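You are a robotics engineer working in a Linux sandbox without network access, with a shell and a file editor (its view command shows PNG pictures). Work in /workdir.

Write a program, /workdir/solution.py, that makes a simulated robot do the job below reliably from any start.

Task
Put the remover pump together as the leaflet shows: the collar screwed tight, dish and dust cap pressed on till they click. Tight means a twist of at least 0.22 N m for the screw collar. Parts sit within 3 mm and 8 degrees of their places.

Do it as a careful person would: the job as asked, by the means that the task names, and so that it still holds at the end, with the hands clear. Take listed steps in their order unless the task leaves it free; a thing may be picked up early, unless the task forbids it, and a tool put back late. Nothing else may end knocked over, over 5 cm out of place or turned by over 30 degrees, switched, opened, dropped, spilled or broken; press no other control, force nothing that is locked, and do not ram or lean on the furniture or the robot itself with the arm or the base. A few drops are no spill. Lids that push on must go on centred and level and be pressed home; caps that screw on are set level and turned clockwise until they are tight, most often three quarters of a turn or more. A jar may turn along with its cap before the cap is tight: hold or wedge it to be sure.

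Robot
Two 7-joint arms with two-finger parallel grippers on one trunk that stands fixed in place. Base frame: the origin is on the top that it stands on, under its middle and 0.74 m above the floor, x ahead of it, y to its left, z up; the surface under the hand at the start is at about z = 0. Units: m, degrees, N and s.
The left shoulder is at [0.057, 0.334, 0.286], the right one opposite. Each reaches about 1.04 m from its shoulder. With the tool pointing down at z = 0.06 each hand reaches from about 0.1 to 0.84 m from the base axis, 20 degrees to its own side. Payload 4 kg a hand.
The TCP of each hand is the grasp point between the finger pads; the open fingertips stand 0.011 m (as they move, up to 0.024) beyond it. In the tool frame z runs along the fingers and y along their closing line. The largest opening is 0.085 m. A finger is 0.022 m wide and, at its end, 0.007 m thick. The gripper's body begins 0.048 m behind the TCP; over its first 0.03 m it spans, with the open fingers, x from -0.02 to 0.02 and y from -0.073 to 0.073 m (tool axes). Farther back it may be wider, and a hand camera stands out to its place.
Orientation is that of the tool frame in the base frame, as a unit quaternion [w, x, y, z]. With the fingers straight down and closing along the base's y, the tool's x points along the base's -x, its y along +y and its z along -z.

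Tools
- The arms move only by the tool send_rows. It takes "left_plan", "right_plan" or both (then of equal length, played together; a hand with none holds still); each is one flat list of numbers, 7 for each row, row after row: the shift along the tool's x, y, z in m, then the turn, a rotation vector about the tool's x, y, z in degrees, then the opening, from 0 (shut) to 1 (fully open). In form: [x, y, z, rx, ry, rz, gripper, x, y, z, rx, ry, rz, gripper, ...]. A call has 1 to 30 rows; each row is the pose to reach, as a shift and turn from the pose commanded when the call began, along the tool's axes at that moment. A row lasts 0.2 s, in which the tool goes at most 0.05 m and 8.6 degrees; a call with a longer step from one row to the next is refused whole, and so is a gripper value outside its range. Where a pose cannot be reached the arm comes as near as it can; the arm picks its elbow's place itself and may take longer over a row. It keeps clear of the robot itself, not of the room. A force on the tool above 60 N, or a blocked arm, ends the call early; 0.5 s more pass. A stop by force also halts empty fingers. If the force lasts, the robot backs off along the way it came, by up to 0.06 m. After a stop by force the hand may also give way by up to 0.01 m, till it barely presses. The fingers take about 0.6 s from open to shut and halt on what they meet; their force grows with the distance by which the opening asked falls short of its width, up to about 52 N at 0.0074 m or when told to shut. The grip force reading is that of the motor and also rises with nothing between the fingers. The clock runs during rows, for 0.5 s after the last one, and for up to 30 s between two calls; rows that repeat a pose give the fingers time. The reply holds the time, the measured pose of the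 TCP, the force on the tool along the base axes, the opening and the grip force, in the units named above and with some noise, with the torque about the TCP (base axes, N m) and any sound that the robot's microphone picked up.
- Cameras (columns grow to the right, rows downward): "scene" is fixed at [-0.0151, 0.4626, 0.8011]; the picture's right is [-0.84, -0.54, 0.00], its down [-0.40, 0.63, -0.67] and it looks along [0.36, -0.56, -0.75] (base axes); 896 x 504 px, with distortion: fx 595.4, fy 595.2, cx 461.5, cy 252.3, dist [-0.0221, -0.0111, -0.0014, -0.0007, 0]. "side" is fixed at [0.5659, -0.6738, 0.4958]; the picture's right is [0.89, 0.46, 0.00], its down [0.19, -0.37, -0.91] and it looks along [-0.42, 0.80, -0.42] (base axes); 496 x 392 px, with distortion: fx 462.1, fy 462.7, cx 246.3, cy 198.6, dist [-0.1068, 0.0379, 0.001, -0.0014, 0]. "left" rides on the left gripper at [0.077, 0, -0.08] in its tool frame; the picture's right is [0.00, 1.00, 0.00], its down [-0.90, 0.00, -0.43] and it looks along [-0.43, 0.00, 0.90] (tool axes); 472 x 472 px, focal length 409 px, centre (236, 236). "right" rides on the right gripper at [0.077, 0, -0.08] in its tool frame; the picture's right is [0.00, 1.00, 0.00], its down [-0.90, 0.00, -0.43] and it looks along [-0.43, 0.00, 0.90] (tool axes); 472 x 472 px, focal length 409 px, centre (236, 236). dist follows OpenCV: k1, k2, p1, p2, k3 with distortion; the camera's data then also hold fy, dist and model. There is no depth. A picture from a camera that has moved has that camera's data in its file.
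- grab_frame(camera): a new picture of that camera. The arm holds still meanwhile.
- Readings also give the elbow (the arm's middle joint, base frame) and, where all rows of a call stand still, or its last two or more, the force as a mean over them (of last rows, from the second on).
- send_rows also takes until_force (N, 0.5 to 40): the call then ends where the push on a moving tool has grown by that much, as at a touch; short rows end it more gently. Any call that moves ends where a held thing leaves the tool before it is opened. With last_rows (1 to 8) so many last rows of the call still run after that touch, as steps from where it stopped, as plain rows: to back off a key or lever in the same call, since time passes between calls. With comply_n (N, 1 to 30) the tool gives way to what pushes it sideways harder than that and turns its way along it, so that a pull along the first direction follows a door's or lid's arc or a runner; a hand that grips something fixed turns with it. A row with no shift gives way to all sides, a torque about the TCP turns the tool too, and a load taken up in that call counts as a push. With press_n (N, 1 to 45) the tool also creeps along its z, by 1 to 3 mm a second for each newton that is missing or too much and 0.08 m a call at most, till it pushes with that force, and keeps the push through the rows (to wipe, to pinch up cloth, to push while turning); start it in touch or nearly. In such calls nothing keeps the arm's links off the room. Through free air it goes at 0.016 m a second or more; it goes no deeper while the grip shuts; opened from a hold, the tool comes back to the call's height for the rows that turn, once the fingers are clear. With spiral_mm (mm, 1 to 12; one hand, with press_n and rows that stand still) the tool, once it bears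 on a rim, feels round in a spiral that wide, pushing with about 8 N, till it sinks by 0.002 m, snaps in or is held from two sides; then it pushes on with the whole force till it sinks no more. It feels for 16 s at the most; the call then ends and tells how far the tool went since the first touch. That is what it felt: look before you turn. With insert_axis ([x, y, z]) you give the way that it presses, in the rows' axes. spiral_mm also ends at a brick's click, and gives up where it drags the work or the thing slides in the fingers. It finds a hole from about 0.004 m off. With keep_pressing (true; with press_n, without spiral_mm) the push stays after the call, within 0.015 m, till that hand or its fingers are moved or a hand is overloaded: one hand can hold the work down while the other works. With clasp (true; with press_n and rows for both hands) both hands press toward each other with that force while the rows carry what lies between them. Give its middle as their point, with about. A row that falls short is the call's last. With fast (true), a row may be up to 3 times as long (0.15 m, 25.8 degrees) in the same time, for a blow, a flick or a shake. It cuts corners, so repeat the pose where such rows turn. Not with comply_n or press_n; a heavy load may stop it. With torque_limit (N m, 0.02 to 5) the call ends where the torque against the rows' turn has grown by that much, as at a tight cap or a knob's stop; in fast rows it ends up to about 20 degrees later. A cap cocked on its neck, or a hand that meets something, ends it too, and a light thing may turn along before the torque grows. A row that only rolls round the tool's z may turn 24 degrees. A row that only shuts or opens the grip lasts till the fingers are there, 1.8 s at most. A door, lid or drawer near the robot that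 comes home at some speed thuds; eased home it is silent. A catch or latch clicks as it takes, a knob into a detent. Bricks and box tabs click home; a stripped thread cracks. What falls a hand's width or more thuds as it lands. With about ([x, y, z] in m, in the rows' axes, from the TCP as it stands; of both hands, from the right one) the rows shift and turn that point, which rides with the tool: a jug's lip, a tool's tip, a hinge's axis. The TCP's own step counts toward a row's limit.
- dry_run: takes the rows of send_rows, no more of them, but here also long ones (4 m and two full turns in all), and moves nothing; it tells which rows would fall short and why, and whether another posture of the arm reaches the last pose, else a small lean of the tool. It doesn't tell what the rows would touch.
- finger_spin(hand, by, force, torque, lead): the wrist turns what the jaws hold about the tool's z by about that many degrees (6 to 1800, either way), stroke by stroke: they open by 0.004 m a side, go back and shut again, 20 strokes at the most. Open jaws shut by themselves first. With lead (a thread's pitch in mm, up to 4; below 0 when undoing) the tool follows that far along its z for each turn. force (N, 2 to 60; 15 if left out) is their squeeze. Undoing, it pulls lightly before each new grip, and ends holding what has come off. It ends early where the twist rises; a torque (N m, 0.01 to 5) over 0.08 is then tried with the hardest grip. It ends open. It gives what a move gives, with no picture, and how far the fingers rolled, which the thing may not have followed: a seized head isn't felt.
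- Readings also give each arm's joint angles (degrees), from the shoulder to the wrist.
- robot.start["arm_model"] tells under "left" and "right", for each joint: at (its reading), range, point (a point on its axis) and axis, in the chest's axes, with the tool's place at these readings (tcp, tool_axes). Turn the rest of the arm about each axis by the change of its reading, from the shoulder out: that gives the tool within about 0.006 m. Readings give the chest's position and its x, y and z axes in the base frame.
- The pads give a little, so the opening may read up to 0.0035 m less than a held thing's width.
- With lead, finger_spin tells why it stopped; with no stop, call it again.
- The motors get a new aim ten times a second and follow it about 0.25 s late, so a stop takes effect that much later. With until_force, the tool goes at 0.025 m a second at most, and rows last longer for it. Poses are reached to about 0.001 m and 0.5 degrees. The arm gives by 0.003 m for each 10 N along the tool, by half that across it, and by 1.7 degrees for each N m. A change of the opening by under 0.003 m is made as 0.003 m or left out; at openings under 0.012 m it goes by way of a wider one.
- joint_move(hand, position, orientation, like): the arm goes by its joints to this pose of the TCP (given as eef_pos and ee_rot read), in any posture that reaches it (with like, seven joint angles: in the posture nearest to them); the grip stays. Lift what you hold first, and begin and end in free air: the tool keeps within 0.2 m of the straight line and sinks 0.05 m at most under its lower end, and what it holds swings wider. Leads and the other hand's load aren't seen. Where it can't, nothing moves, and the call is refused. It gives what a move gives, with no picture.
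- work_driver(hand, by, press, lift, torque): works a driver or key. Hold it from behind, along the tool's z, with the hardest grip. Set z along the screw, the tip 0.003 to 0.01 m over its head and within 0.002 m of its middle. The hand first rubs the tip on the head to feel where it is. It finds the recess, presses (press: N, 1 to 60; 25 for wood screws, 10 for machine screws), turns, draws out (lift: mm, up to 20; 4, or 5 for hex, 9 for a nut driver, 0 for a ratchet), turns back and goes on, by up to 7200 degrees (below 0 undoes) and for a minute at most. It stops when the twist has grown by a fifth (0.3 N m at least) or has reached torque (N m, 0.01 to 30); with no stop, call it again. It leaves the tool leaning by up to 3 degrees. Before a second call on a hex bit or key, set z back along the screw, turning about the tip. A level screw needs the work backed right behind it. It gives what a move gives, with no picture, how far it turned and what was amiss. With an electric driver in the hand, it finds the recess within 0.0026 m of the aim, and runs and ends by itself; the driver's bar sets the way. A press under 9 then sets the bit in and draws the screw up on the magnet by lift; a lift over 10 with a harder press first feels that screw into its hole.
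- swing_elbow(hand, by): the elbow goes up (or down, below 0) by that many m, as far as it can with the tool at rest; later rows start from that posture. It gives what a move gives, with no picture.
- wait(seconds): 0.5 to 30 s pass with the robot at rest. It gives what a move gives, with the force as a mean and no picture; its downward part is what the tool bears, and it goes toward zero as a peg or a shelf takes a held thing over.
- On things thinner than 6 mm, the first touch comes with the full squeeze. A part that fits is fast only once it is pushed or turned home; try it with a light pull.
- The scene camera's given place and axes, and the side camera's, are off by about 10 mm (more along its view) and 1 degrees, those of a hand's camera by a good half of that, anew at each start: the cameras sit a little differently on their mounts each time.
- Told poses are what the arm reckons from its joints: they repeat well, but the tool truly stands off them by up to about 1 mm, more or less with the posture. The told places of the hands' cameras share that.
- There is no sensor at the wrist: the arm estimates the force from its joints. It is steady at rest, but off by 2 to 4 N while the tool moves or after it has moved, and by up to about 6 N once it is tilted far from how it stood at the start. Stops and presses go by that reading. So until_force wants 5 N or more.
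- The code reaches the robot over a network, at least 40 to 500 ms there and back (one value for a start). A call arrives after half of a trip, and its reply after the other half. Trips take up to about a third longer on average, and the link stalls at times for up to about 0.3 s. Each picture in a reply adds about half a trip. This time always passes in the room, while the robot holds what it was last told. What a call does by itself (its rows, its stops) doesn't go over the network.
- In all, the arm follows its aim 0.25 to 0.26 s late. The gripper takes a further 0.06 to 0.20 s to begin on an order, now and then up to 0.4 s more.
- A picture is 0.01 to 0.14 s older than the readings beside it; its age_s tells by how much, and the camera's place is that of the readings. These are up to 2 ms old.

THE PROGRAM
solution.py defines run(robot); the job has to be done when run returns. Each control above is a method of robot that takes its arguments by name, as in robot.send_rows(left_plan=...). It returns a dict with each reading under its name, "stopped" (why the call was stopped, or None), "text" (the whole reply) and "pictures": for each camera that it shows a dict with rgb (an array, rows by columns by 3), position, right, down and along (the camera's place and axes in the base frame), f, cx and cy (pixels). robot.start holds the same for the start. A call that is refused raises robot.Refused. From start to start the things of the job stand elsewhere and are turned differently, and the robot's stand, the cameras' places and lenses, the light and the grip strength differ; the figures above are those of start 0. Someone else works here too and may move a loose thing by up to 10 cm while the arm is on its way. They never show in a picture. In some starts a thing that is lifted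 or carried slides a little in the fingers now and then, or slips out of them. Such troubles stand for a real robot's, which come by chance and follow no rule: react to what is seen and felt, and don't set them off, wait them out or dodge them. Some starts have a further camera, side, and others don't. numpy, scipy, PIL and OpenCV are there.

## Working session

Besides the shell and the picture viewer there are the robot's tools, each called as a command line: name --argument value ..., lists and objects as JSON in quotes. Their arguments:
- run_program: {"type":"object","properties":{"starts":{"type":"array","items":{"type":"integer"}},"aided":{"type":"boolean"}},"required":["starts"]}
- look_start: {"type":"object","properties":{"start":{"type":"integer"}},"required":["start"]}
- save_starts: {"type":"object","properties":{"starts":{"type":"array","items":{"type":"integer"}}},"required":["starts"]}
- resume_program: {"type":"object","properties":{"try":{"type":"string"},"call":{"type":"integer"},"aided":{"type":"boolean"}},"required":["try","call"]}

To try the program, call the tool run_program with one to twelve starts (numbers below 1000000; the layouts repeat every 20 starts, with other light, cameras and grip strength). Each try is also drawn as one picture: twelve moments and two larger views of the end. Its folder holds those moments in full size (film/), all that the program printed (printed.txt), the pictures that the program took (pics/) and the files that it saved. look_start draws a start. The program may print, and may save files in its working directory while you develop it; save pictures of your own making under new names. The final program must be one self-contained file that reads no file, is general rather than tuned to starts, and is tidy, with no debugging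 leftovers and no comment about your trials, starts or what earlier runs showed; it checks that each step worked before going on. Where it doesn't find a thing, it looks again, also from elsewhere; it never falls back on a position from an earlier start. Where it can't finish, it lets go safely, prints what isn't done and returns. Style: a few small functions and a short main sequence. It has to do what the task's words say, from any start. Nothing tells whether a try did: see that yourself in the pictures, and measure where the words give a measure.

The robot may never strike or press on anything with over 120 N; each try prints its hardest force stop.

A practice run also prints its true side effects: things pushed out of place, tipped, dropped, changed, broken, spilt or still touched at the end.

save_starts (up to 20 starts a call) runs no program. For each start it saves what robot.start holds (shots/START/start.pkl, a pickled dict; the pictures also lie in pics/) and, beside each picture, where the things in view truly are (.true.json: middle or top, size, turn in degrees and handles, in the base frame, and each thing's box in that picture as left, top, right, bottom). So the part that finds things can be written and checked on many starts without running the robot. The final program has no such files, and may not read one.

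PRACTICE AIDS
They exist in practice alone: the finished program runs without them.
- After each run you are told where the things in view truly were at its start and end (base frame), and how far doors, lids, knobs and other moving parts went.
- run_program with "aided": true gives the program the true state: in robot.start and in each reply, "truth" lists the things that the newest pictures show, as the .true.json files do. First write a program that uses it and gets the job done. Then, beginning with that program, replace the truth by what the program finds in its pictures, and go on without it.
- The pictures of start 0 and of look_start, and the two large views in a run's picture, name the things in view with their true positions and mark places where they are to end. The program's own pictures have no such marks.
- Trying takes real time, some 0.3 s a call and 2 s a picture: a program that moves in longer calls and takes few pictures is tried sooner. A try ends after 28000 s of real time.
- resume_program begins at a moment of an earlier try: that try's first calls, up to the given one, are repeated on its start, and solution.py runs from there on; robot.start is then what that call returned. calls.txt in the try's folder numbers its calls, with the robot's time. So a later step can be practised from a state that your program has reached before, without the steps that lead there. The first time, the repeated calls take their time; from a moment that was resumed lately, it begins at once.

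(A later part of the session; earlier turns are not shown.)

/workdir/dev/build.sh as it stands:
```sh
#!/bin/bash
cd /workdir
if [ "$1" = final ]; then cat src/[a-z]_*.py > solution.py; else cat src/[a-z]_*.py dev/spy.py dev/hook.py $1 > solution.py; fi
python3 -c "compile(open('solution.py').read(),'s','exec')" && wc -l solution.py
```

View /workdir/runs/032_start209/film.png

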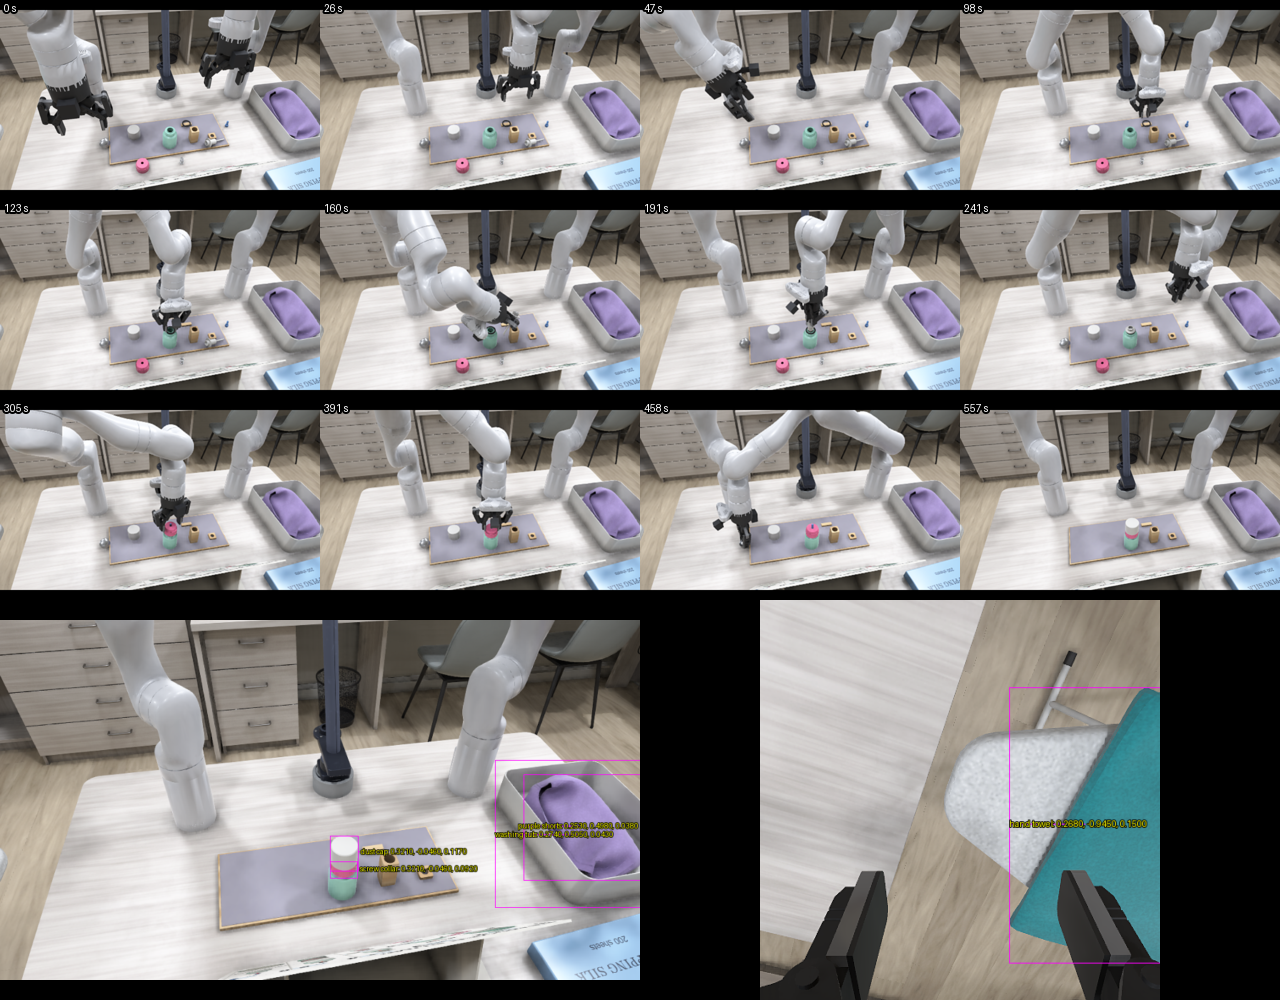

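```bash
cd /workdir && ls runs/032_start209 && head -c 1500 runs/032_start209/calls.txt && grep -n -i "stop" runs/032_start209/calls.txt | cut -c1-250 | tail -30; cat runs/032_start209/printed.txt
```

```text
calls.txt
film
film.png
pics
printed.txt
solution.py
1 0.9 s send_rows
2 5.2 s joint_move
3 6.3 s send_rows
4 7.6 s send_rows
5 12.3 s joint_move
6 13.4 s send_rows
7 16.6 s send_rows
8 16.9 s grab_frame
9 19.6 s send_rows
10 19.9 s grab_frame
11 21.7 s send_rows
12 22.0 s grab_frame
13 26.2 s send_rows
14 26.5 s grab_frame
15 32.3 s send_rows
16 33.6 s send_rows
17 33.9 s grab_frame
18 40.4 s send_rows
19 43.6 s send_rows
20 44.0 s grab_frame
21 46.6 s send_rows
22 46.9 s grab_frame
23 48.7 s send_rows
24 49.0 s grab_frame
25 53.0 s send_rows
26 53.3 s grab_frame
27 58.5 s send_rows
28 59.9 s send_rows
29 60.2 s grab_frame
30 90.7 s dry_run
31 92.4 s send_rows
32 92.7 s grab_frame
33 97.9 s send_rows
34 98.2 s grab_frame
35 101.1 s send_rows
36 103.0 s send_rows
37 103.3 s dry_run
38 105.8 s send_rows
39 106.1 s grab_frame
40 107.6 s send_rows
41 109.6 s send_rows
42 111.4 s send_rows
43 112.5 s send_rows
44 114.0 s send_rows
45 114.4 s grab_frame
46 115.8 s send_rows
47 116.1 s grab_frame
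48 117.7 s send_rows
49 120.5 s send_rows
50 123.2 s send_rows
51 125.8 s send_rows
52 127.2 s send_rows
53 128.6 s send_rows
54 130.1 s send_rows
55 131.1 s send_rows
56 132.2 s send_rows
57 133.7 s send_rows
58 134.1 s grab_frame
59 135.5 s send_rows
60 135.8 s grab_frame
61 136.7 s dry_run
62 140.7 s send_rows
63 141.1 s grab_frame
64 146.3 s send_rows
65 146.6 s grab_frame
66 150.4 s send_rows
67 152.2 s send_rows
68 152.6 s dry_run
69 157.6 s send_rows
70 160.2 s send_rows
71 160.6 s dry_run
72 165.2 s send_rows
73 165.5 s grab_frame
74The pump is assembled.
```

```bash
cd /workdir && mkdir -p keep && cp solution.py keep/solution_032.py && cp -r src keep/src_032 && cat dev/t && for s in 93 101 110; do echo == $s; grep -n "press_n': 44\|press_n': 20" runs/031_start$s/trace.txt | sed 's/q=.*//' | cut -c1-260; done; grep -il crack runs/02[6-9]*/trace.txt runs/03*/trace.txt
```

```text
#!/bin/bash
/workdir/dev/tr.sh $1 $2 $3 300 | sed -e 's/ M=\[[^]]*\]//' -e 's/, / /g' -e "s/'press_n'/pn/" -e 's/stopped in row [0-9]* ([a-z]* hand)//' | cut -c1-${4:-170}
== 93
278:191 r t=381.6 p=[254.1 -38.4 128.9] F=[1.0 -0.3 19.9] M=[-0.35 0.29 -0.02] w=42.0/47.7 {'press_n': 20}  
279:192 r t=388.8 p=[254.6 -37.9 126.5] F=[-0.6 -0.3 18.7] M=[-0.26 0.48 -0.11] w=41.6/47.9 {'press_n': 20}  
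289:200 r t=403.6 p=[254.5 -38.0 126.6] F=[0.8 0.0 18.7] M=[-0.01 0.28 -0.09] w=40.7/48.0 {'press_n': 20}  
290:201 r t=410.7 p=[255.0 -37.2 124.5] F=[-0.9 -2.2 19.8] M=[0.23 0.09 0.05] w=40.7/48.0 {'press_n': 20}  
301:210 r t=426.1 p=[254.5 -38.4 124.7] F=[0.0 0.2 18.0] M=[-0.21 -0.03 0.0] w=41.6/47.3 {'press_n': 20}  
302:211 r t=433.3 p=[254.1 -37.6 122.4] F=[-2.4 -0.5 17.8] M=[-0.18 0.15 -0.01] w=41.6/47.7 {'press_n': 20}  
313:220 r t=448.8 p=[254.7 -37.6 122.7] F=[-1.0 -2.0 19.6] M=[-0.25 -0.2 0.14] w=42.0/48.2 {'press_n': 20}  
314:221 r t=452.9 p=[254.6 -37.6 121.3] F=[0.6 -0.1 17.7] M=[-0.21 0.42 0.03] w=42.0/47.6 {'press_n': 20}  
325:230 r t=467.1 p=[255.1 -36.9 120.9] F=[1.0 -1.7 42.3] M=[-0.18 0.3 0.1] w=40.3/47.8 {'press_n': 44}  
326:231 r t=469.2 p=[255.2 -36.9 120.6] F=[0.4 -2.7 44.3] M=[-0.13 0.22 0.22] w=40.3/47.7 {'press_n': 44 'torque_limit': 0.45}  
327:232 r t=471.3 p=[255.0 -37.0 120.5] F=[-0.7 -1.7 43.9] M=[-0.6 0.12 0.14] w=40.3/47.7 {'press_n': 44 'torque_limit': 0.45}  
328:233 r t=473.4 p=[254.5 -36.8 120.2] F=[0.1 -2.1 45.3] M=[-0.52 0.5 0.07] w=40.3/47.9 {'press_n': 44 'torque_limit': 0.45}  
329:234 r t=475.5 p=[254.2 -36.5 119.9] F=[1.5 -2.7 42.9] M=[0.03 0.71 0.08] w=40.3/47.8 {'press_n': 44 'torque_limit': 0.45}  
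330:235 r t=477.6 p=[254.2 -36.0 119.6] F=[-1.0 -2.3 42.9] M=[-0.27 0.34 -0.03] w=40.3/47.9 {'press_n': 44 'torque_limit': 0.45}  
331:236 r t=479.6 p=[254.2 -35.5 119.4] F=[-2.1 -1.6 43.1] M=[-0.19 0.13 0.1] w=40.3/47.7 {'press_n': 44 'torque_limit': 0.45}  
332:237 r t=481.8 p=[254.5 -35.3 119.2] F=[-4.1 0.0 43.1] M=[-0.34 0.22 0.15] w=40.3/47.7 {'press_n': 44 'torque_limit': 0.45}  
333:238 r t=483.0 p=[255.4 -34.6 119.6] F=[1.1 -0.3 4.8] M=[-0.16 0.24 0.01] w=40.3/48.2 {'press_n': 44 'torque_limit': 0.45} ['stopped in row 3 (right hand): the torque grew by the amount asked; the commanded pose is now the measured one'] 
334:239 r t=485.5 p=[255.5 -34.2 119.4] F=[-0.6 -4.2 44.9] M=[-0.44 0.43 -0.01] w=40.3/47.5 {'press_n': 44}  
345:248 r t=500.7 p=[256.3 -33.5 119.3] F=[-1.7 -1.1 43.6] M=[-0.47 0.07 0.07] w=41.6/47.4 {'press_n': 44}  
346:249 r t=501.8 p=[256.7 -33.7 119.5] F=[0.2 -0.2 4.2] M=[-0.21 0.2 0.13] w=41.2/48.1 {'press_n': 44 'torque_limit': 0.45} ['stopped in row 2 (right hand): the torque grew by the amount asked; the commanded pose is now the measured one'] 
347:250 r t=504.3 p=[256.6 -33.2 119.3] F=[1.5 -5.3 43.2] M=[-0.37 0.34 0.11] w=41.2/47.3 {'press_n': 44}  
348:251 r t=505.3 p=[255.8 -33.6 119.4] F=[-0.3 0.1 3.1] M=[-0.13 0.31 -0.12] w=41.2/48.2 {'press_n': 44 'torque_limit': 0.45} ['stopped in row 2 (right hand): the torque grew by the amount asked; the commanded pose is now the measured one'] 
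== 101
240:165 r t=297.8 p=[332.7 84.1 129.7] F=[-0.7 -2.8 20.5] M=[0.03 -0.04 -0.02] w=42.1/38.9 {'press_n': 20}  
241:166 r t=304.8 p=[333.1 84.6 127.0] F=[-0.6 -0.5 19.2] M=[-0.26 -0.03 -0.02] w=42.1/39.2 {'press_n': 20}  
253:176 r t=320.7 p=[333.3 85.5 127.2] F=[-2.0 -1.7 20.2] M=[-0.06 -0.17 -0.05] w=40.8/38.7 {'press_n': 20}  
254:177 r t=327.8 p=[333.4 86.1 124.7] F=[-2.2 -4.3 20.9] M=[0.05 -0.18 0.09] w=40.8/39.5 {'press_n': 20}  
265:186 r t=342.9 p=[334.1 86.8 124.6] F=[-1.4 -3.5 19.2] M=[0.09 -0.25 0.06] w=41.6/38.2 {'press_n': 20}  
266:187 r t=349.9 p=[334.4 87.8 122.5] F=[-1.4 -1.3 19.2] M=[-0.26 0.03 0.06] w=41.6/38.6 {'press_n': 20}  
277:196 r t=365.6 p=[334.8 88.3 122.7] F=[-0.1 -2.5 20.6] M=[-0.07 -0.12 -0.03] w=42.1/39.4 {'press_n': 20}  
278:197 r t=371.7 p=[334.9 89.0 120.6] F=[-3.6 -3.2 19.7] M=[0.03 -0.35 -0.13] w=41.6/38.9 {'press_n': 20}  
289:206 r t=385.7 p=[334.7 90.0 120.4] F=[-0.5 -5.9 43.5] M=[-0.11 0.01 -0.02] w=41.6/39.1 {'press_n': 44}  
290:207 r t=387.8 p=[334.4 90.6 120.0] F=[1.0 -4.1 43.8] M=[-0.25 -0.21 0.23] w=41.6/38.7 {'press_n': 44 'torque_limit': 0.45}  
291:208 r t=389.8 p=[334.0 91.3 119.6] F=[0.6 -5.4 43.3] M=[-0.08 0.18 0.03] w=41.6/39.2 {'press_n': 44 'torque_limit': 0.45}  
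292:209 r t=391.8 p=[334.3 91.8 119.8] F=[2.0 -2.0 42.0] M=[-0.4 0.24 0.03] w=41.6/38.3 {'press_n': 44 'torque_limit': 0.45}  
293:210 r t=393.8 p=[335.0 92.1 119.6] F=[-0.7 -4.4 45.4] M=[-0.07 0.49 -0.11] w=41.6/38.4 {'press_n': 44 'torque_limit': 0.45}  
294:211 r t=395.2 p=[335.0 92.5 119.8] F=[-0.2 -2.0 3.1] M=[0.22 -0.1 -0.11] w=41.6/38.4 {'press_n': 44 'torque_limit': 0.45} ['stopped in row 4 (right hand): the torque grew by the amount asked; the commanded pose is now the measured one'] 
295:212 r t=397.6 p=[335.1 93.1 119.4] F=[-2.2 -8.6 43.9] M=[0.03 0.28 -0.05] w=41.6/38.8 {'press_n': 44}  
296:213 r t=398.6 p=[334.9 93.1 119.6] F=[1.1 -1.8 2.9] M=[-0.13 0.02 0.17] w=41.6/38.9 {'press_n': 44 'torque_limit': 0.45} ['stopped in row 3 (right hand): the torque grew by the amount asked; the commanded pose is now the measured one'] 
== 110
229:161 l t=313.6 p=[291.2 -41.2 129.9] F=[-1.8 2.3 19.9] M=[0.28 0.11 0.06] w=42.0/41.8 {'press_n': 20}  
230:162 l t=320.8 p=[289.8 -42.3 127.4] F=[-2.9 0.3 17.9] M=[0.34 0.09 0.12] w=42.0/42.3 {'press_n': 20}  
241:171 l t=336.2 p=[292.3 -41.8 127.2] F=[-1.5 -1.3 19.1] M=[0.4 -0.11 0.12] w=40.7/41.4 {'press_n': 20}  
242:172 l t=343.4 p=[291.7 -42.1 124.9] F=[-3.3 0.2 20.2] M=[0.44 0.01 -0.02] w=40.7/42.0 {'press_n': 20}  
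253:181 l t=359.0 p=[293.4 -42.9 124.5] F=[-1.6 0.8 20.5] M=[0.38 0.17 -0.05] w=41.6/41.9 {'press_n': 20}  
254:182 l t=366.1 p=[293.2 -43.6 122.1] F=[-0.4 1.9 19.7] M=[0.11 0.04 0.08] w=41.6/41.5 {'press_n': 20}  
265:191 l t=381.7 p=[294.1 -43.6 123.4] F=[0.1 1.0 18.9] M=[0.28 0.2 0.09] w=42.0/41.6 {'press_n': 20}  
266:192 l t=388.9 p=[294.1 -44.5 120.8] F=[-0.8 1.2 19.2] M=[0.35 0.05 0.14] w=42.0/42.3 {'press_n': 20}  
277:201 l t=404.6 p=[294.7 -44.5 120.1] F=[-3.3 -0.4 44.6] M=[0.39 0.19 -0.01] w=40.7/42.3 {'press_n': 44}  
278:202 l t=406.7 p=[295.4 -44.2 119.6] F=[-4.0 -0.7 45.8] M=[0.5 -0.09 0.12] w=40.7/41.7 {'press_n': 44 'torque_limit': 0.45}  
279:203 l t=408.8 p=[295.8 -44.3 119.3] F=[-3.3 0.6 44.1] M=[0.45 0.08 0.12] w=40.7/41.8 {'press_n': 44 'torque_limit': 0.45}  
280:204 l t=410.9 p=[296.2 -44.6 119.5] F=[-4.3 0.8 43.2] M=[0.61 -0.1 0.21] w=40.7/41.7 {'press_n': 44 'torque_limit': 0.45}  
281:205 l t=412.3 p=[296.1 -44.7 119.6] F=[-1.2 -0.1 2.9] M=[0.25 0.0 0.12] w=40.7/41.8 {'press_n': 44 'torque_limit': 0.45} ['stopped in row 4 (left hand): the torque grew by the amount asked; the commanded pose is now the measured one'] 
282:206 l t=414.9 p=[296.6 -45.0 119.4] F=[-6.7 4.2 43.8] M=[0.58 0.11 0.14] w=40.7/41.5 {'press_n': 44}  
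283:207 l t=416.3 p=[298.9 -43.8 119.5] F=[-0.8 -0.4 3.9] M=[0.22 0.09 0.01] w=40.7/41.9 {'press_n': 44 'torque_limit': 0.45} ['stopped in row 3 (left hand): the torque grew by the amount asked; the commanded pose is now the measured one'] 
```

```bash
cd /workdir && dev/build.sh
```

```text
1322 solution.py
```

run_program --starts '[210,211,212,213,214,215,216,217,218,219,233,253]' --aided true

```text
start 210: the program ran to its end; ended at 735 s after 378 calls; force stops 0; side effects: rp bottle tipped; picture: runs/033_start210/film.png
truly, at the start (base frame, m): neck seal middle [0.211, 0.048, 0.02], turned -91.0 degrees; pump barrel middle [0.34, 0.114, 0.019], turned 94.0 degrees; coil spring middle [0.382, -0.179, 0.014], turned 11.0 degrees; pump plunger middle [0.213, 0.128, 0.026], turned -91.0 degrees; screw collar middle [0.289, -0.139, 0.025], turned -91.0 degrees; pump dish middle [0.329, -0.277, 0.015], turned -64.0 degrees; dust cap middle [0.379, -0.121, 0.02], turned -80.0 degrees; remover pump leaflet middle [0.52, -0.047, 0.133], turned -91.0 degrees; ribbon reel middle [0.54, -0.367, 0.015], turned -1.0 degrees; pump bottle middle [0.29, -0.044, 0.051], turned -91.0 degrees; ribbon reel middle [0.498, -0.497, 0.015], turned -1.0 degrees; small work board middle [0.25, -0.043, 0.037], turned -91.0 degrees
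truly, at the end (base frame, m): neck seal middle [0.403, 0.013, 0.024], turned 177.0 degrees; pump barrel middle [0.402, -0.008, 0.025], turned 13.0 degrees; coil spring middle [0.404, 0.012, 0.023], turned -1.0 degrees; pump plunger middle [0.406, 0.042, 0.022], turned 175.0 degrees; screw collar middle [0.405, 0.023, 0.024], turned 174.0 degrees; pump dish middle [0.329, -0.278, 0.015], turned -65.0 degrees; dust cap middle [0.379, -0.121, 0.02], turned -80.0 degrees; washing tub middle [0.263, 0.512, 0.043], turned -1.0 degrees; hand towel middle [0.222, -0.937, 0.15], its own corners [[0.092, -1.152, 0.142], [0.101, -1.151, 0.148], [0.105, -1.154, 0.154], [0.098, -1.136, 0.16]], 26% lying open; ribbon reel middle [0.498, -0.497, 0.015], turned -1.0 degrees
[38] Trouble with the seal: it slipped out of the fingers
[189] Trouble with the collar: the bottle is not where it was
[209] Trouble with the collar: the bottle is not to be seen
[223] Trouble with the collar: the bottle is not to be seen
[237] Trouble with the collar: the bottle is not to be seen
[251] Trouble with the collar: the bottle is not to be seen
[265] Trouble with the collar: the bottle is not to be seen
[279] Trouble with the collar: the bottle is not to be seen
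[293] Trouble with the collar: the bottle is not to be seen
[307] Trouble with the collar: the bottle is not to be seen
[321] Trouble with the collar: the bottle is not to be seen
[335] Trouble with the collar: the bottle is not to be seen
[349] Trouble with the collar: the bottle is not to be seen
[363] Trouble with the collar: the bottle is not to be seen
[377] Trouble with the collar: the bottle is not to be seen
[378] Not done: collar, dish, cap

start 211: the program ran to its end; ended at 503 s after 278 calls; force stops 0; side effects: none; picture: runs/033_start211/film.png
truly, at the start (base frame, m): neck seal middle [0.233, 0.181, 0.02], turned -88.0 degrees; pump barrel middle [0.398, 0.291, 0.011], turned -15.0 degrees; coil spring middle [0.297, 0.16, 0.024], turned -119.0 degrees; pump plunger middle [0.344, 0.32, 0.026], turned -100.0 degrees; screw collar middle [0.382, -0.023, 0.021], turned 134.0 degrees; pump dish middle [0.234, 0.027, 0.018], turned 82.0 degrees; dust cap middle [0.292, -0.112, 0.03], turned -119.0 degrees; remover pump leaflet middle [0.546, 0.101, 0.133], turned -88.0 degrees; ribbon reel middle [0.582, -0.218, 0.015], turned 2.0 degrees; pump bottle middle [0.316, 0.094, 0.051], turned -88.0 degrees; ribbon reel middle [0.546, -0.349, 0.015], turned 2.0 degrees; small work board middle [0.276, 0.092, 0.037], turned -88.0 degrees; wrapping paper pack middle [0.552, 0.532, 0.016], turned -85.0 degrees
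truly, at the end (base frame, m): neck seal middle [0.322, 0.095, 0.09], turned -93.0 degrees; pump barrel middle [0.322, 0.095, 0.06], turned -4.0 degrees; coil spring middle [0.322, 0.096, 0.08], turned -123.0 degrees; pump plunger middle [0.322, 0.094, 0.11], turned -101.0 degrees; screw collar middle [0.321, 0.094, 0.092], turned 122.0 degrees; pump dish middle [0.322, 0.095, 0.125], turned 76.0 degrees; dust cap middle [0.321, 0.094, 0.117], turned -121.0 degrees; hand towel middle [0.291, -0.802, 0.15], its own corners [[0.172, -1.023, 0.142], [0.18, -1.022, 0.148], [0.185, -1.024, 0.154], [0.177, -1.006, 0.16]], 26% lying open; purple shorts middle [0.242, 0.64, 0.038], its own corners (two of the hem, then the upper outer ends) [[0.233, 0.594, 0.005], [0.364, 0.608, 0.005], [0.358, 0.712, 0.01], [0.209, 0.733, 0.006]], the middle of its top edge [0.317, 0.663, 0.005], 18% lying open; washing tub middle [0.263, 0.647, 0.043], turned 2.0 degrees; wrapping paper pack middle [0.552, 0.532, 0.016], turned -85.0 degrees
[278] The pump is assembled.

start 212: the program ran to its end; ended at 580 s after 272 calls; force stops 0; side effects: none; picture: runs/033_start212/film.png
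truly, at the start (base frame, m): neck seal middle [0.246, 0.009, 0.02], turned -96.0 degrees; pump barrel middle [0.377, -0.006, 0.016], turned 106.0 degrees; coil spring middle [0.291, 0.054, 0.024], turned 152.0 degrees; pump plunger middle [0.261, 0.16, 0.016], turned -170.0 degrees; screw collar middle [0.325, -0.166, 0.025], turned 83.0 degrees; pump dish middle [0.242, -0.06, 0.018], turned -167.0 degrees; dust cap middle [0.385, -0.21, 0.02], turned -15.0 degrees; remover pump leaflet middle [0.545, -0.123, 0.133], turned -96.0 degrees; pump bottle middle [0.316, -0.089, 0.051], turned -96.0 degrees; ribbon reel middle [0.533, -0.436, 0.015], turned -6.0 degrees; small work board middle [0.276, -0.085, 0.037], turned -96.0 degrees; ribbon reel middle [0.478, -0.561, 0.015], turned -6.0 degrees
truly, at the end (base frame, m): neck seal middle [0.319, -0.09, 0.09], turned -107.0 degrees; pump barrel middle [0.318, -0.09, 0.06], turned -179.0 degrees; coil spring middle [0.317, -0.09, 0.08], turned 143.0 degrees; pump plunger middle [0.318, -0.09, 0.11], turned -172.0 degrees; screw collar middle [0.319, -0.091, 0.092], turned 68.0 degrees; pump dish middle [0.318, -0.09, 0.125], turned -165.0 degrees; dust cap middle [0.319, -0.091, 0.117], turned -15.0 degrees; purple shorts middle [0.322, 0.462, 0.038], its own corners (two of the hem, then the upper outer ends) [[0.306, 0.418, 0.005], [0.437, 0.413, 0.005], [0.447, 0.516, 0.01], [0.303, 0.558, 0.006]], the middle of its top edge [0.4, 0.474, 0.005], 18% lying open; washing tub middle [0.343, 0.466, 0.043], turned -6.0 degrees; ribbon reel middle [0.478, -0.561, 0.015], turned -6.0 degrees; hand towel middle [0.16, -0.972, 0.15], its own corners [[0.01, -1.173, 0.142], [0.019, -1.173, 0.148], [0.023, -1.176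, 0.154], [0.018, -1.157, 0.16]], 26% lying open; ribbon reel middle [0.533, -0.436, 0.015], turned -6.0 degrees
[272] The pump is assembled.

start 213: the program ran to its end; ended at 735 s after 379 calls; force stops 0; side effects: none; picture: runs/033_start213/film.png
truly, at the start (base frame, m): neck seal middle [0.183, 0.057, 0.02], turned -96.0 degrees; pump barrel middle [0.289, 0.026, 0.019], turned -59.0 degrees; coil spring middle [0.202, -0.026, 0.024], turned 18.0 degrees; pump plunger middle [0.21, 0.221, 0.016], turned -134.0 degrees; screw collar middle [0.299, -0.132, 0.024], turned 151.0 degrees; pump dish middle [0.225, -0.3, 0.008], turned -2.0 degrees; dust cap middle [0.207, -0.164, 0.03], turned -162.0 degrees; ribbon reel middle [0.475, -0.385, 0.015], turned -6.0 degrees; remover pump leaflet middle [0.462, -0.06, 0.133], turned -101.0 degrees; ribbon reel middle [0.423, -0.51, 0.015], turned -6.0 degrees; pump bottle middle [0.254, -0.04, 0.051], turned -96.0 degrees
truly, at the end (base frame, m): neck seal middle [0.262, -0.035, 0.09], turned -106.0 degrees; pump barrel middle [0.262, -0.035, 0.06], turned 103.0 degrees; coil spring middle [0.261, -0.036, 0.08], turned 21.0 degrees; pump plunger middle [0.262, -0.036, 0.11], turned -137.0 degrees; screw collar middle [0.262, -0.036, 0.092], turned 140.0 degrees; pump dish middle [0.262, -0.036, 0.125], turned 55.0 degrees; dust cap middle [0.262, -0.036, 0.117], turned -164.0 degrees; purple shorts middle [0.254, 0.511, 0.038], its own corners (two of the hem, then the upper outer ends) [[0.239, 0.467, 0.005], [0.37, 0.463, 0.005], [0.378, 0.567, 0.01], [0.234, 0.607, 0.006]], the middle of its top edge [0.331, 0.524, 0.005], 18% lying open; washing tub middle [0.275, 0.515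, 0.043], turned -6.0 degrees; ribbon reel middle [0.423, -0.51, 0.015], turned -6.0 degrees; hand towel middle [0.109, -0.925, 0.15], its own corners [[-0.038, -1.128, 0.142], [-0.03, -1.128, 0.148], [-0.025, -1.131, 0.154], [-0.031, -1.112, 0.16]], 26% lying open; ribbon reel middle [0.475, -0.385, 0.015], turned -6.0 degrees
[73] Trouble with the barrel: it slipped out of the fingers
[95] Trouble with the barrel: it lay too hemmed in, and was drawn clear
[118] Trouble with the barrel: it lay too hemmed in, and was drawn clear
[142] Trouble with the barrel: something is in the way
[379] The pump is assembled.

start 214: the program ran to its end; ended at 565 s after 285 calls; force stops 0; side effects: none; picture: runs/033_start214/film.png
truly, at the start (base frame, m): neck seal middle [0.241, 0.093, 0.02], turned -91.0 degrees; pump barrel middle [0.406, 0.16, 0.011], turned 12.0 degrees; coil spring middle [0.369, 0.205, 0.024], turned 166.0 degrees; pump plunger middle [0.278, 0.269, 0.016], turned 33.0 degrees; screw collar middle [0.397, -0.003, 0.015], turned 102.0 degrees; pump dish middle [0.302, -0.224, 0.018], turned 166.0 degrees; dust cap middle [0.347, -0.159, 0.03], turned -170.0 degrees; remover pump leaflet middle [0.549, -0.005, 0.133], turned -91.0 degrees; pump bottle middle [0.319, 0.001, 0.051], turned -91.0 degrees; ribbon reel middle [0.566, -0.325, 0.015], turned -1.0 degrees; small work board middle [0.279, 0.002, 0.037], turned -91.0 degrees; ribbon reel middle [0.523, -0.454, 0.015], turned -1.0 degrees; wrapping paper pack middle [0.579, 0.425, 0.016], turned -88.0 degrees
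truly, at the end (base frame, m): neck seal middle [0.328, -0.003, 0.09], turned -99.0 degrees; pump barrel middle [0.327, -0.004, 0.06], turned 24.0 degrees; pump plunger middle [0.327, -0.004, 0.11], turned 30.0 degrees; screw collar middle [0.328, -0.004, 0.092], turned 88.0 degrees; pump dish middle [0.327, -0.004, 0.125], turned 170.0 degrees; dust cap middle [0.328, -0.004, 0.117], turned -173.0 degrees; purple shorts middle [0.276, 0.551, 0.038], its own corners (two of the hem, then the upper outer ends) [[0.264, 0.505, 0.005], [0.395, 0.512, 0.005], [0.396, 0.616, 0.01], [0.248, 0.645, 0.006]], the middle of its top edge [0.352, 0.569, 0.005], 18% lying open; washing tub middle [0.297, 0.556, 0.043], turned -1.0 degrees; hand towel middle [0.243, -0.892, 0.15], its own corners [[0.112, -1.106, 0.142], [0.12, -1.105, 0.148], [0.125, -1.108, 0.154], [0.118, -1.09, 0.16]], 26% lying open; ribbon reel middle [0.523, -0.454, 0.015], turned -1.0 degrees
[285] The pump is assembled.

start 215: the program ran to its end; ended at 519 s after 310 calls; force stops 1, the hardest at 85 N; side effects: none; picture: runs/033_start215/film.png
truly, at the start (base frame, m): neck seal middle [0.284, 0.163, 0.02], turned -92.0 degrees; pump barrel middle [0.418, 0.241, 0.015], turned 123.0 degrees; coil spring middle [0.326, -0.027, 0.024], turned 59.0 degrees; pump plunger middle [0.346, 0.296, 0.026], turned -108.0 degrees; screw collar middle [0.434, 0.034, 0.015], turned 35.0 degrees; pump dish middle [0.351, -0.191, 0.008], turned 111.0 degrees; dust cap middle [0.289, -0.13, 0.03], turned 4.0 degrees; pump bottle middle [0.361, 0.071, 0.051], turned -92.0 degrees; remover pump leaflet middle [0.59, 0.064, 0.133], turned -92.0 degrees; small work board middle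 [0.321, 0.072, 0.037], turned -92.0 degrees; ribbon reel middle [0.605, -0.257, 0.015], turned -2.0 degrees; ribbon reel middle [0.561, -0.386, 0.015], turned -2.0 degrees
truly, at the end (base frame, m): neck seal middle [0.369, 0.071, 0.09], turned -132.0 degrees; pump barrel middle [0.368, 0.07, 0.06], turned 20.0 degrees; coil spring middle [0.369, 0.07, 0.08], turned 72.0 degrees; pump plunger middle [0.369, 0.07, 0.11], turned -94.0 degrees; screw collar middle [0.369, 0.07, 0.092], turned 14.0 degrees; pump dish middle [0.369, 0.07, 0.125], turned 117.0 degrees; dust cap middle [0.369, 0.07, 0.117], turned 5.0 degrees; hand towel middle [0.277, -0.821, 0.15], its own corners [[0.144, -1.034, 0.142], [0.152, -1.033, 0.148], [0.157, -1.036, 0.154], [0.15, -1.018, 0.16]], 26% lying open; purple shorts middle [0.323, 0.621, 0.038], its own corners (two of the hem, then the upper outer ends) [[0.31, 0.576, 0.005], [0.441, 0.581, 0.005], [0.443, 0.685, 0.01], [0.296, 0.715, 0.006]], the middle of its top edge [0.399, 0.639, 0.005], 18% lying open; washing tub middle [0.343, 0.627, 0.043], turned -2.0 degrees
[38] Trouble with the seal: it slipped out of the fingers
[310] The pump is assembled.

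start 216: the program ran to its end; ended at 477 s after 285 calls; force stops 0; side effects: none; picture: runs/033_start216/film.png
truly, at the start (base frame, m): neck seal middle [0.251, 0.131, 0.02], turned -88.0 degrees; pump barrel middle [0.387, -0.142, 0.019], turned -31.0 degrees; coil spring middle [0.283, 0.008, 0.024], turned 13.0 degrees; pump plunger middle [0.279, 0.307, 0.016], turned -84.0 degrees; screw collar middle [0.396, -0.022, 0.022], turned 111.0 degrees; pump dish middle [0.256, -0.049, 0.018], turned -88.0 degrees; dust cap middle [0.297, -0.177, 0.03], turned 95.0 degrees; pump bottle middle [0.334, 0.044, 0.051], turned -88.0 degrees; remover pump leaflet middle [0.554, 0.106, 0.133], turned -86.0 degrees; small work board middle [0.294, 0.043, 0.037], turned -88.0 degrees; ribbon reel middle [0.602, -0.265, 0.015], turned 2.0 degrees; ribbon reel middle [0.567, -0.397, 0.015], turned 2.0 degrees
truly, at the end (base frame, m): neck seal middle [0.339, 0.055, 0.09], turned -98.0 degrees; pump barrel middle [0.339, 0.056, 0.06], turned -144.0 degrees; coil spring middle [0.339, 0.056, 0.08], turned 6.0 degrees; pump plunger middle [0.339, 0.056, 0.11], turned -92.0 degrees; screw collar middle [0.339, 0.055, 0.092], turned 93.0 degrees; pump dish middle [0.339, 0.056, 0.125], turned -83.0 degrees; dust cap middle [0.339, 0.055, 0.117], turned 88.0 degrees; hand towel middle [0.315, -0.852, 0.15], its own corners [[0.198, -1.073, 0.142], [0.206, -1.072, 0.148], [0.211, -1.075, 0.154], [0.203, -1.057, 0.16]], 26% lying open; purple shorts middle [0.257, 0.59, 0.038], its own corners (two of the hem, then the upper outer ends) [[0.248, 0.544, 0.005], [0.378, 0.559, 0.005], [0.372, 0.663, 0.01], [0.223, 0.682, 0.006]], the middle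 of its top edge [0.331, 0.614, 0.005], 18% lying open; washing tub middle [0.277, 0.597, 0.043], turned 2.0 degrees; wrapping paper pack middle [0.567, 0.484, 0.016], turned -85.0 degrees
[285] The pump is assembled.

start 217: the program ran to its end; ended at 801 s after 458 calls; force stops 0; side effects: none; picture: runs/033_start217/film.png
truly, at the start (base frame, m): neck seal middle [0.188, 0.067, 0.02], turned -95.0 degrees; pump barrel middle [0.341, 0.001, 0.011], turned 148.0 degrees; coil spring middle [0.335, 0.094, 0.007], turned -99.0 degrees; pump plunger middle [0.275, 0.237, 0.006], turned 37.0 degrees; screw collar middle [0.288, -0.115, 0.025], turned -30.0 degrees; pump dish middle [0.165, -0.296, 0.008], turned 81.0 degrees; dust cap middle [0.262, -0.199, 0.03], turned 37.0 degrees; remover pump leaflet middle [0.49, -0.048, 0.133], turned -95.0 degrees; ribbon reel middle [0.489, -0.369, 0.015], turned -5.0 degrees; pump bottle middle [0.261, -0.03, 0.051], turned -95.0 degrees; wrapping paper pack middle [0.544, 0.379, 0.016], turned -92.0 degrees; ribbon reel middle [0.439, -0.495, 0.015], turned -5.0 degrees; small work board middle [0.221, -0.026, 0.037], turned -95.0 degrees
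truly, at the end (base frame, m): neck seal middle [0.268, -0.032, 0.09], turned -97.0 degrees; pump barrel middle [0.268, -0.03, 0.06], turned 108.0 degrees; coil spring middle [0.268, -0.029, 0.08], turned -142.0 degrees; pump plunger middle [0.268, -0.031, 0.11], turned -143.0 degrees; screw collar middle [0.268, -0.031, 0.092], turned -45.0 degrees; pump dish middle [0.268, -0.031, 0.125], turned 62.0 degrees; dust cap middle [0.268, -0.031, 0.117], turned 37.0 degrees; purple shorts middle [0.249, 0.522, 0.038], its own corners (two of the hem, then the upper outer ends) [[0.235, 0.477, 0.005], [0.366, 0.476, 0.005], [0.372, 0.58, 0.01], [0.227, 0.617, 0.006]], the middle of its top edge [0.326, 0.536, 0.005], 18% lying open; washing tub middle [0.27, 0.527, 0.043], turned -5.0 degrees; ribbon reel middle [0.439, -0.495, 0.015], turned -5.0 degrees; hand towel middle [0.134, -0.917, 0.15], its own corners [[-0.009, -1.123, 0.142], [0.0, -1.122, 0.148], [0.004, -1.126, 0.154], [-0.002, -1.107, 0.16]], 26% lying open
[191] Trouble with the plunger: it did not land on its seat
[226] Trouble with the plunger: it did not land on its seat
[365] Trouble with the dish: no hand can reach there
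[455] The pump is assembled.

start 218: the program ran to its end; ended at 501 s after 255 calls; force stops 0; side effects: none; picture: runs/033_start218/film.png
truly, at the start (base frame, m): neck seal middle [0.32, 0.154, 0.02], turned -96.0 degrees; pump barrel middle [0.477, -0.026, 0.011], turned -4.0 degrees; coil spring middle [0.384, -0.092, 0.024], turned 68.0 degrees; pump plunger middle [0.457, 0.276, 0.026], turned -93.0 degrees; screw collar middle [0.387, -0.025, 0.025], turned 41.0 degrees; pump dish middle [0.3, -0.025, 0.018], turned -96.0 degrees; dust cap middle [0.317, -0.142, 0.03], turned -50.0 degrees; pump bottle middle [0.39, 0.057, 0.051], turned -96.0 degrees; remover pump leaflet middle [0.619, 0.033, 0.133], turned -96.0 degrees; ribbon reel middle [0.612, -0.288, 0.015], turned -6.0 degrees; small work board middle [0.351, 0.061, 0.037], turned -96.0 degrees; ribbon reel middle [0.559, -0.413, 0.015], turned -6.0 degrees
truly, at the end (base frame, m): neck seal middle [0.398, 0.059, 0.09], turned -101.0 degrees; pump barrel middle [0.397, 0.059, 0.06], turned -160.0 degrees; coil spring middle [0.397, 0.06, 0.08], turned 50.0 degrees; pump plunger middle [0.397, 0.059, 0.11], turned -105.0 degrees; screw collar middle [0.397, 0.059, 0.092], turned 26.0 degrees; pump dish middle [0.397, 0.059, 0.125], turned -98.0 degrees; dust cap middle [0.397, 0.059, 0.117], turned -54.0 degrees; hand towel middle [0.245, -0.828, 0.15], its own corners [[0.097, -1.03, 0.142], [0.106, -1.03, 0.148], [0.11, -1.034, 0.154], [0.105, -1.015, 0.16]], 26% lying open; purple shorts middle [0.391, 0.608, 0.038], its own corners (two of the hem, then the upper outer ends) [[0.376, 0.564, 0.005], [0.507, 0.56, 0.005], [0.515, 0.664, 0.01], [0.371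, 0.704, 0.006]], the middle of its top edge [0.468, 0.621, 0.005], 18% lying open; washing tub middle [0.412, 0.612, 0.043], turned -6.0 degrees
[255] The pump is assembled.

start 219: the program ran to its end; ended at 476 s after 271 calls; force stops 0; side effects: none; picture: runs/033_start219/film.png
truly, at the start (base frame, m): neck seal middle [0.228, 0.158, 0.02], turned -85.0 degrees; pump barrel middle [0.342, 0.27, 0.02], turned 66.0 degrees; coil spring middle [0.399, 0.036, 0.014], turned 47.0 degrees; pump plunger middle [0.229, 0.203, 0.026], turned 44.0 degrees; screw collar middle [0.315, -0.138, 0.025], turned 106.0 degrees; pump dish middle [0.25, 0.065, 0.018], turned 176.0 degrees; dust cap middle [0.403, -0.063, 0.02], turned -41.0 degrees; remover pump leaflet middle [0.544, 0.098, 0.133], turned -85.0 degrees; pump bottle middle [0.316, 0.076, 0.051], turned -85.0 degrees; small work board middle [0.276, 0.072, 0.037], turned -85.0 degrees; ribbon reel middle [0.6, -0.218, 0.015], turned 5.0 degrees; ribbon reel middle [0.572, -0.352, 0.015], turned 5.0 degrees
truly, at the end (base frame, m): neck seal middle [0.319, 0.08, 0.09], turned -89.0 degrees; pump barrel middle [0.319, 0.079, 0.06], turned -50.0 degrees; coil spring middle [0.318, 0.079, 0.08], turned 37.0 degrees; pump plunger middle [0.318, 0.079, 0.11], turned 36.0 degrees; screw collar middle [0.319, 0.079, 0.092], turned 91.0 degrees; pump dish middle [0.318, 0.079, 0.125], turned 176.0 degrees; dust cap middle [0.319, 0.079, 0.117], turned -41.0 degrees; hand towel middle [0.345, -0.82, 0.15], its own corners [[0.24, -1.047, 0.142], [0.248, -1.045, 0.148], [0.253, -1.048, 0.154], [0.244, -1.03, 0.16]], 26% lying open; purple shorts middle [0.209, 0.617, 0.038],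 its own corners (two of the hem, then the upper outer ends) [[0.202, 0.571, 0.005], [0.332, 0.592, 0.005], [0.32, 0.696, 0.01], [0.17, 0.708, 0.006]], the middle of its top edge [0.282, 0.645, 0.005], 18% lying open; washing tub middle [0.229, 0.625, 0.043], turned 5.0 degrees; wrapping paper pack middle [0.524, 0.528, 0.016], turned -82.0 degrees
[271] The pump is assembled.

start 233: the program ran to its end; ended at 633 s after 300 calls; force stops 0; side effects: none; picture: runs/033_start233/film.png
truly, at the start (base frame, m): neck seal middle [0.183, 0.057, 0.02], turned -96.0 degrees; pump barrel middle [0.289, 0.026, 0.019], turned -59.0 degrees; coil spring middle [0.202, -0.026, 0.024], turned 18.0 degrees; pump plunger middle [0.21, 0.221, 0.016], turned -134.0 degrees; screw collar middle [0.299, -0.132, 0.024], turned 151.0 degrees; pump dish middle [0.225, -0.3, 0.008], turned -2.0 degrees; dust cap middle [0.207, -0.164, 0.03], turned -162.0 degrees; remover pump leaflet middle [0.462, -0.06, 0.133], turned -101.0 degrees; ribbon reel middle [0.475, -0.385, 0.015], turned -6.0 degrees; pump bottle middle [0.254, -0.04, 0.051], turned -96.0 degrees; wrapping paper pack middle [0.546, 0.362, 0.016], turned -93.0 degrees; ribbon reel middle [0.423, -0.51, 0.015], turned -6.0 degrees; small work board middle [0.214, -0.036, 0.037], turned -96.0 degrees
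truly, at the end (base frame, m): neck seal middle [0.252, -0.036, 0.09], turned -99.0 degrees; pump barrel middle [0.252, -0.037, 0.06], turned -8.0 degrees; coil spring middle [0.251, -0.037, 0.08], turned 15.0 degrees; pump plunger middle [0.252, -0.037, 0.11], turned -142.0 degrees; screw collar middle [0.252, -0.037, 0.092], turned 137.0 degrees; pump dish middle [0.252, -0.037, 0.125], turned 2.0 degrees; dust cap middle [0.252, -0.037, 0.117], turned -162.0 degrees; purple shorts middle [0.254, 0.511, 0.038], its own corners (two of the hem, then the upper outer ends) [[0.239, 0.467, 0.005], [0.37, 0.463, 0.005], [0.378, 0.567, 0.01], [0.234, 0.607, 0.006]], the middle of its top edge [0.331, 0.524, 0.005], 18% lying open; washing tub middle [0.275, 0.515, 0.043], turned -6.0 degrees; ribbon reel middle [0.423, -0.51, 0.015], turned -6.0 degrees; hand towel middle [0.109, -0.925, 0.15], its own corners [[-0.038, -1.128, 0.142], [-0.03, -1.128, 0.148], [-0.025, -1.131, 0.154], [-0.031, -1.112, 0.16]], 26% lying open; ribbon reel middle [0.475, -0.385, 0.015], turned -6.0 degrees
[72] Trouble with the barrel: it lay too hemmed in, and was drawn clear
[300] The pump is assembled.

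start 253: the program ran to its end; ended at 513 s after 277 calls; force stops 0; side effects: none; picture: runs/033_start253/film.png
truly, at the start (base frame, m): neck seal middle [0.184, 0.057, 0.02], turned -96.0 degrees; pump barrel middle [0.289, 0.025, 0.019], turned -59.0 degrees; coil spring middle [0.202, -0.026, 0.024], turned 18.0 degrees; pump plunger middle [0.21, 0.221, 0.016], turned -134.0 degrees; screw collar middle [0.299, -0.132, 0.024], turned 151.0 degrees; pump dish middle [0.225, -0.3, 0.008], turned -2.0 degrees; dust cap middle [0.207, -0.164, 0.03], turned -162.0 degrees; ribbon reel middle [0.475, -0.385, 0.015], turned -6.0 degrees; ribbon reel middle [0.422, -0.51, 0.015], turned -6.0 degrees; remover pump leaflet middle [0.462, -0.06, 0.133], turned -101.0 degrees; pump bottle middle [0.254, -0.041, 0.051], turned -96.0 degrees; small work board middle [0.214, -0.037, 0.037], turned -96.0 degrees
truly, at the end (base frame, m): neck seal middle [0.25, -0.038, 0.09], turned -88.0 degrees; pump barrel middle [0.251, -0.038, 0.06], turned -5.0 degrees; coil spring middle [0.251, -0.037, 0.08], turned -23.0 degrees; pump plunger middle [0.251, -0.037, 0.11], turned -173.0 degrees; screw collar middle [0.251, -0.038, 0.092], turned 138.0 degrees; pump dish middle [0.251, -0.037, 0.125], turned 3.0 degrees; dust cap middle [0.251, -0.038, 0.117], turned -159.0 degrees; purple shorts middle [0.254, 0.511, 0.038], its own corners (two of the hem, then the upper outer ends) [[0.239, 0.467, 0.005], [0.37, 0.463, 0.005], [0.378, 0.567, 0.01], [0.234, 0.607, 0.006]], the middle of its top edge [0.331, 0.523, 0.005], 18% lying open; washing tub middle [0.275, 0.515, 0.043], turned -6.0 degrees; ribbon reel middle [0.422, -0.51, 0.015],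 turned -6.0 degrees; hand towel middle [0.109, -0.925, 0.15], its own corners [[-0.039, -1.128, 0.142], [-0.03, -1.128, 0.148], [-0.026, -1.131, 0.154], [-0.031, -1.112, 0.16]], 26% lying open; ribbon reel middle [0.475, -0.385, 0.015], turned -6.0 degrees
[277] The pump is assembled.
```

```bash
cd /workdir && dev/t 033_start210 168 195 230
```

```text
168 l p=[288.2 -138.7 39.6] F=[-0.1 0.2 0.2] w=58.8/0.0 {uf: 9} 
169 l p=[288.3 -138.8 41.0] F=[0.4 -0.2 0.4] w=46.8/38.3  
170 l p=[296.3 467.3 308.0] F=[0.2 -0.7 -0.8] w=46.8/38.2  
171 l p=[300.4 620.7 340.3] F=[-0.5 -0.3 -0.7] w=46.8/38.2  
## best line_up 24 left cost 0.0 strain 0.0 span 0.48 [0.0 0.0 0.0 160.0 73.0] gaps [99 99 99 99 84 96 99 99 99 99 99] None 0.0s
173 l p=[289.5 -44.6 163.8] F=[-1.0 -0.5 0.8] w=46.8/38.1  
## sight bottle [290.7 -45.2 10.8] tilt 0.0 moved [0.2 -1.0 0.0] agr 0.65  err=[-0.3 -0.2 0.3] tt=0 
## sight collar [290.5 -44.2 134.8] tilt 1.0 moved [0.9 0.4 1.3] agr 0.55  err=[0.2 -0.1 0.2] tt=0 k=0 ev=[0.38 0.2  0.25 0.22 0.09 0.13]
175 l p=[290.5 -45.1 163.6] F=[0.8 0.1 0.7] w=46.8/37.8  
## sight bottle [290.9 -45.3 10.8] tilt 0.0 moved [0.1 -0.1 0.0] agr 0.65  err=[-0.1 -0.3 0.3] tt=0 
## sight collar [290.7 -45.0 134.8] tilt 0.2 moved [-0.2 -0.3 0.2] agr 0.54  err=[-0.3 0.1 0.2] tt=1 k=0 ev=[0.35]
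177 l p=[290.5 -45.2 163.5] F=[0.8 0.1 0.6] w=46.8/38.5  
178 l p=[290.4 -45.1 115.4] F=[-1.1 0.5 2.6] w=46.8/38.4 {uf: 5} 
179 l p=[290.3 -45.0 115.4] F=[-0.3 1.1 0.4] w=46.8/38.4 {uf: 5} [": FORCE
180 l p=[290.7 -45.0 115.4] F=[0.3 0.4 -1.0] w=58.8/0.3  
181 l p=[290.5 -44.7 166.0] F=[-0.5 -1.5 -0.7] w=58.8/0.1  
182 l p=[291.6 -45.1 165.6] F=[-1.1 -0.4 0.4] w=58.8/0.0  
184 l p=[234.4 -24.9 165.3] F=[-0.7 -0.2 -0.5] w=58.8/0.0  
## sight bottle [289.3 -44.7 10.9] tilt 0.0 moved [0.2 0.1 0.0] agr 0.54  err=[0.3 0.3 0.4] tt=0 
## sight collar [289.7 -45.0 86.6] tilt 1.3 moved [0.6 -0.3 9.3] agr 0.71  err=[0.4 0.0 1.0] tt=0 k=0 ev=[0.78 0.8 ]
186 l p=[301.1 618.1 341.9] F=[-0.8 -1.3 0.2] w=58.8/0.1  
187 l p=[288.6 -46.8 132.4] F=[-2.2 -0.2 5.7] w=63.6/2.0  
188 l p=[289.4 -45.7 131.6] F=[-1.0 0.2 3.5] w=64.4/1.0  
## sight bottle [282.3 -35.4 10.9] tilt 0.0 moved [1.8 -2.1 0.0] agr 0.07  err=[-19.7 10.6 -6.6] tt=24 
## sight collar [280.7 -33.1 86.3] tilt 0.9 moved [0.1 0.1 -0.3] agr 0.12  err=[-26.6 -7.1 -2.3] tt=24 k=0 ev=[0.17]
## PRINT Trouble with the collar: the bottle is not where it was
190 l p=[297.6 463.0 298.1] F=[0.5 -0.3 0.3] w=61.6/0.0  
191 l p=[296.1 467.4 298.1] F=[0.3 0.4 -0.2] w=61.6/0.1  ['left hand out of reach approached as far as the arm can: row 1 (row 1: joint 6 7 at its end (1 is at the shoulder); short by 0.021 m and 7.0 degrees)']
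192 l p=[295.2 467.2 304.3] F=[-0.8 0.3 0.0] w=61.6/0.1  ['left hand out of reach approached as far as the arm can: row 1 (row 1: joint 6 7 at its end (1 is at the shoulder); short by 0.03 m and 0.0 degrees)']
193 l p=[300.0 619.9 340.5] F=[-0.3 0.3 -0.3] w=61.6/0.2  
194 l p=[299.7 619.8 339.1] F=[0.0 0.5 0.9] w=61.6/0.0  
195 l p=[369.0 339.8 264.2] F=[-0.2 -1.8 1.7] w=61.6/0.0  
```

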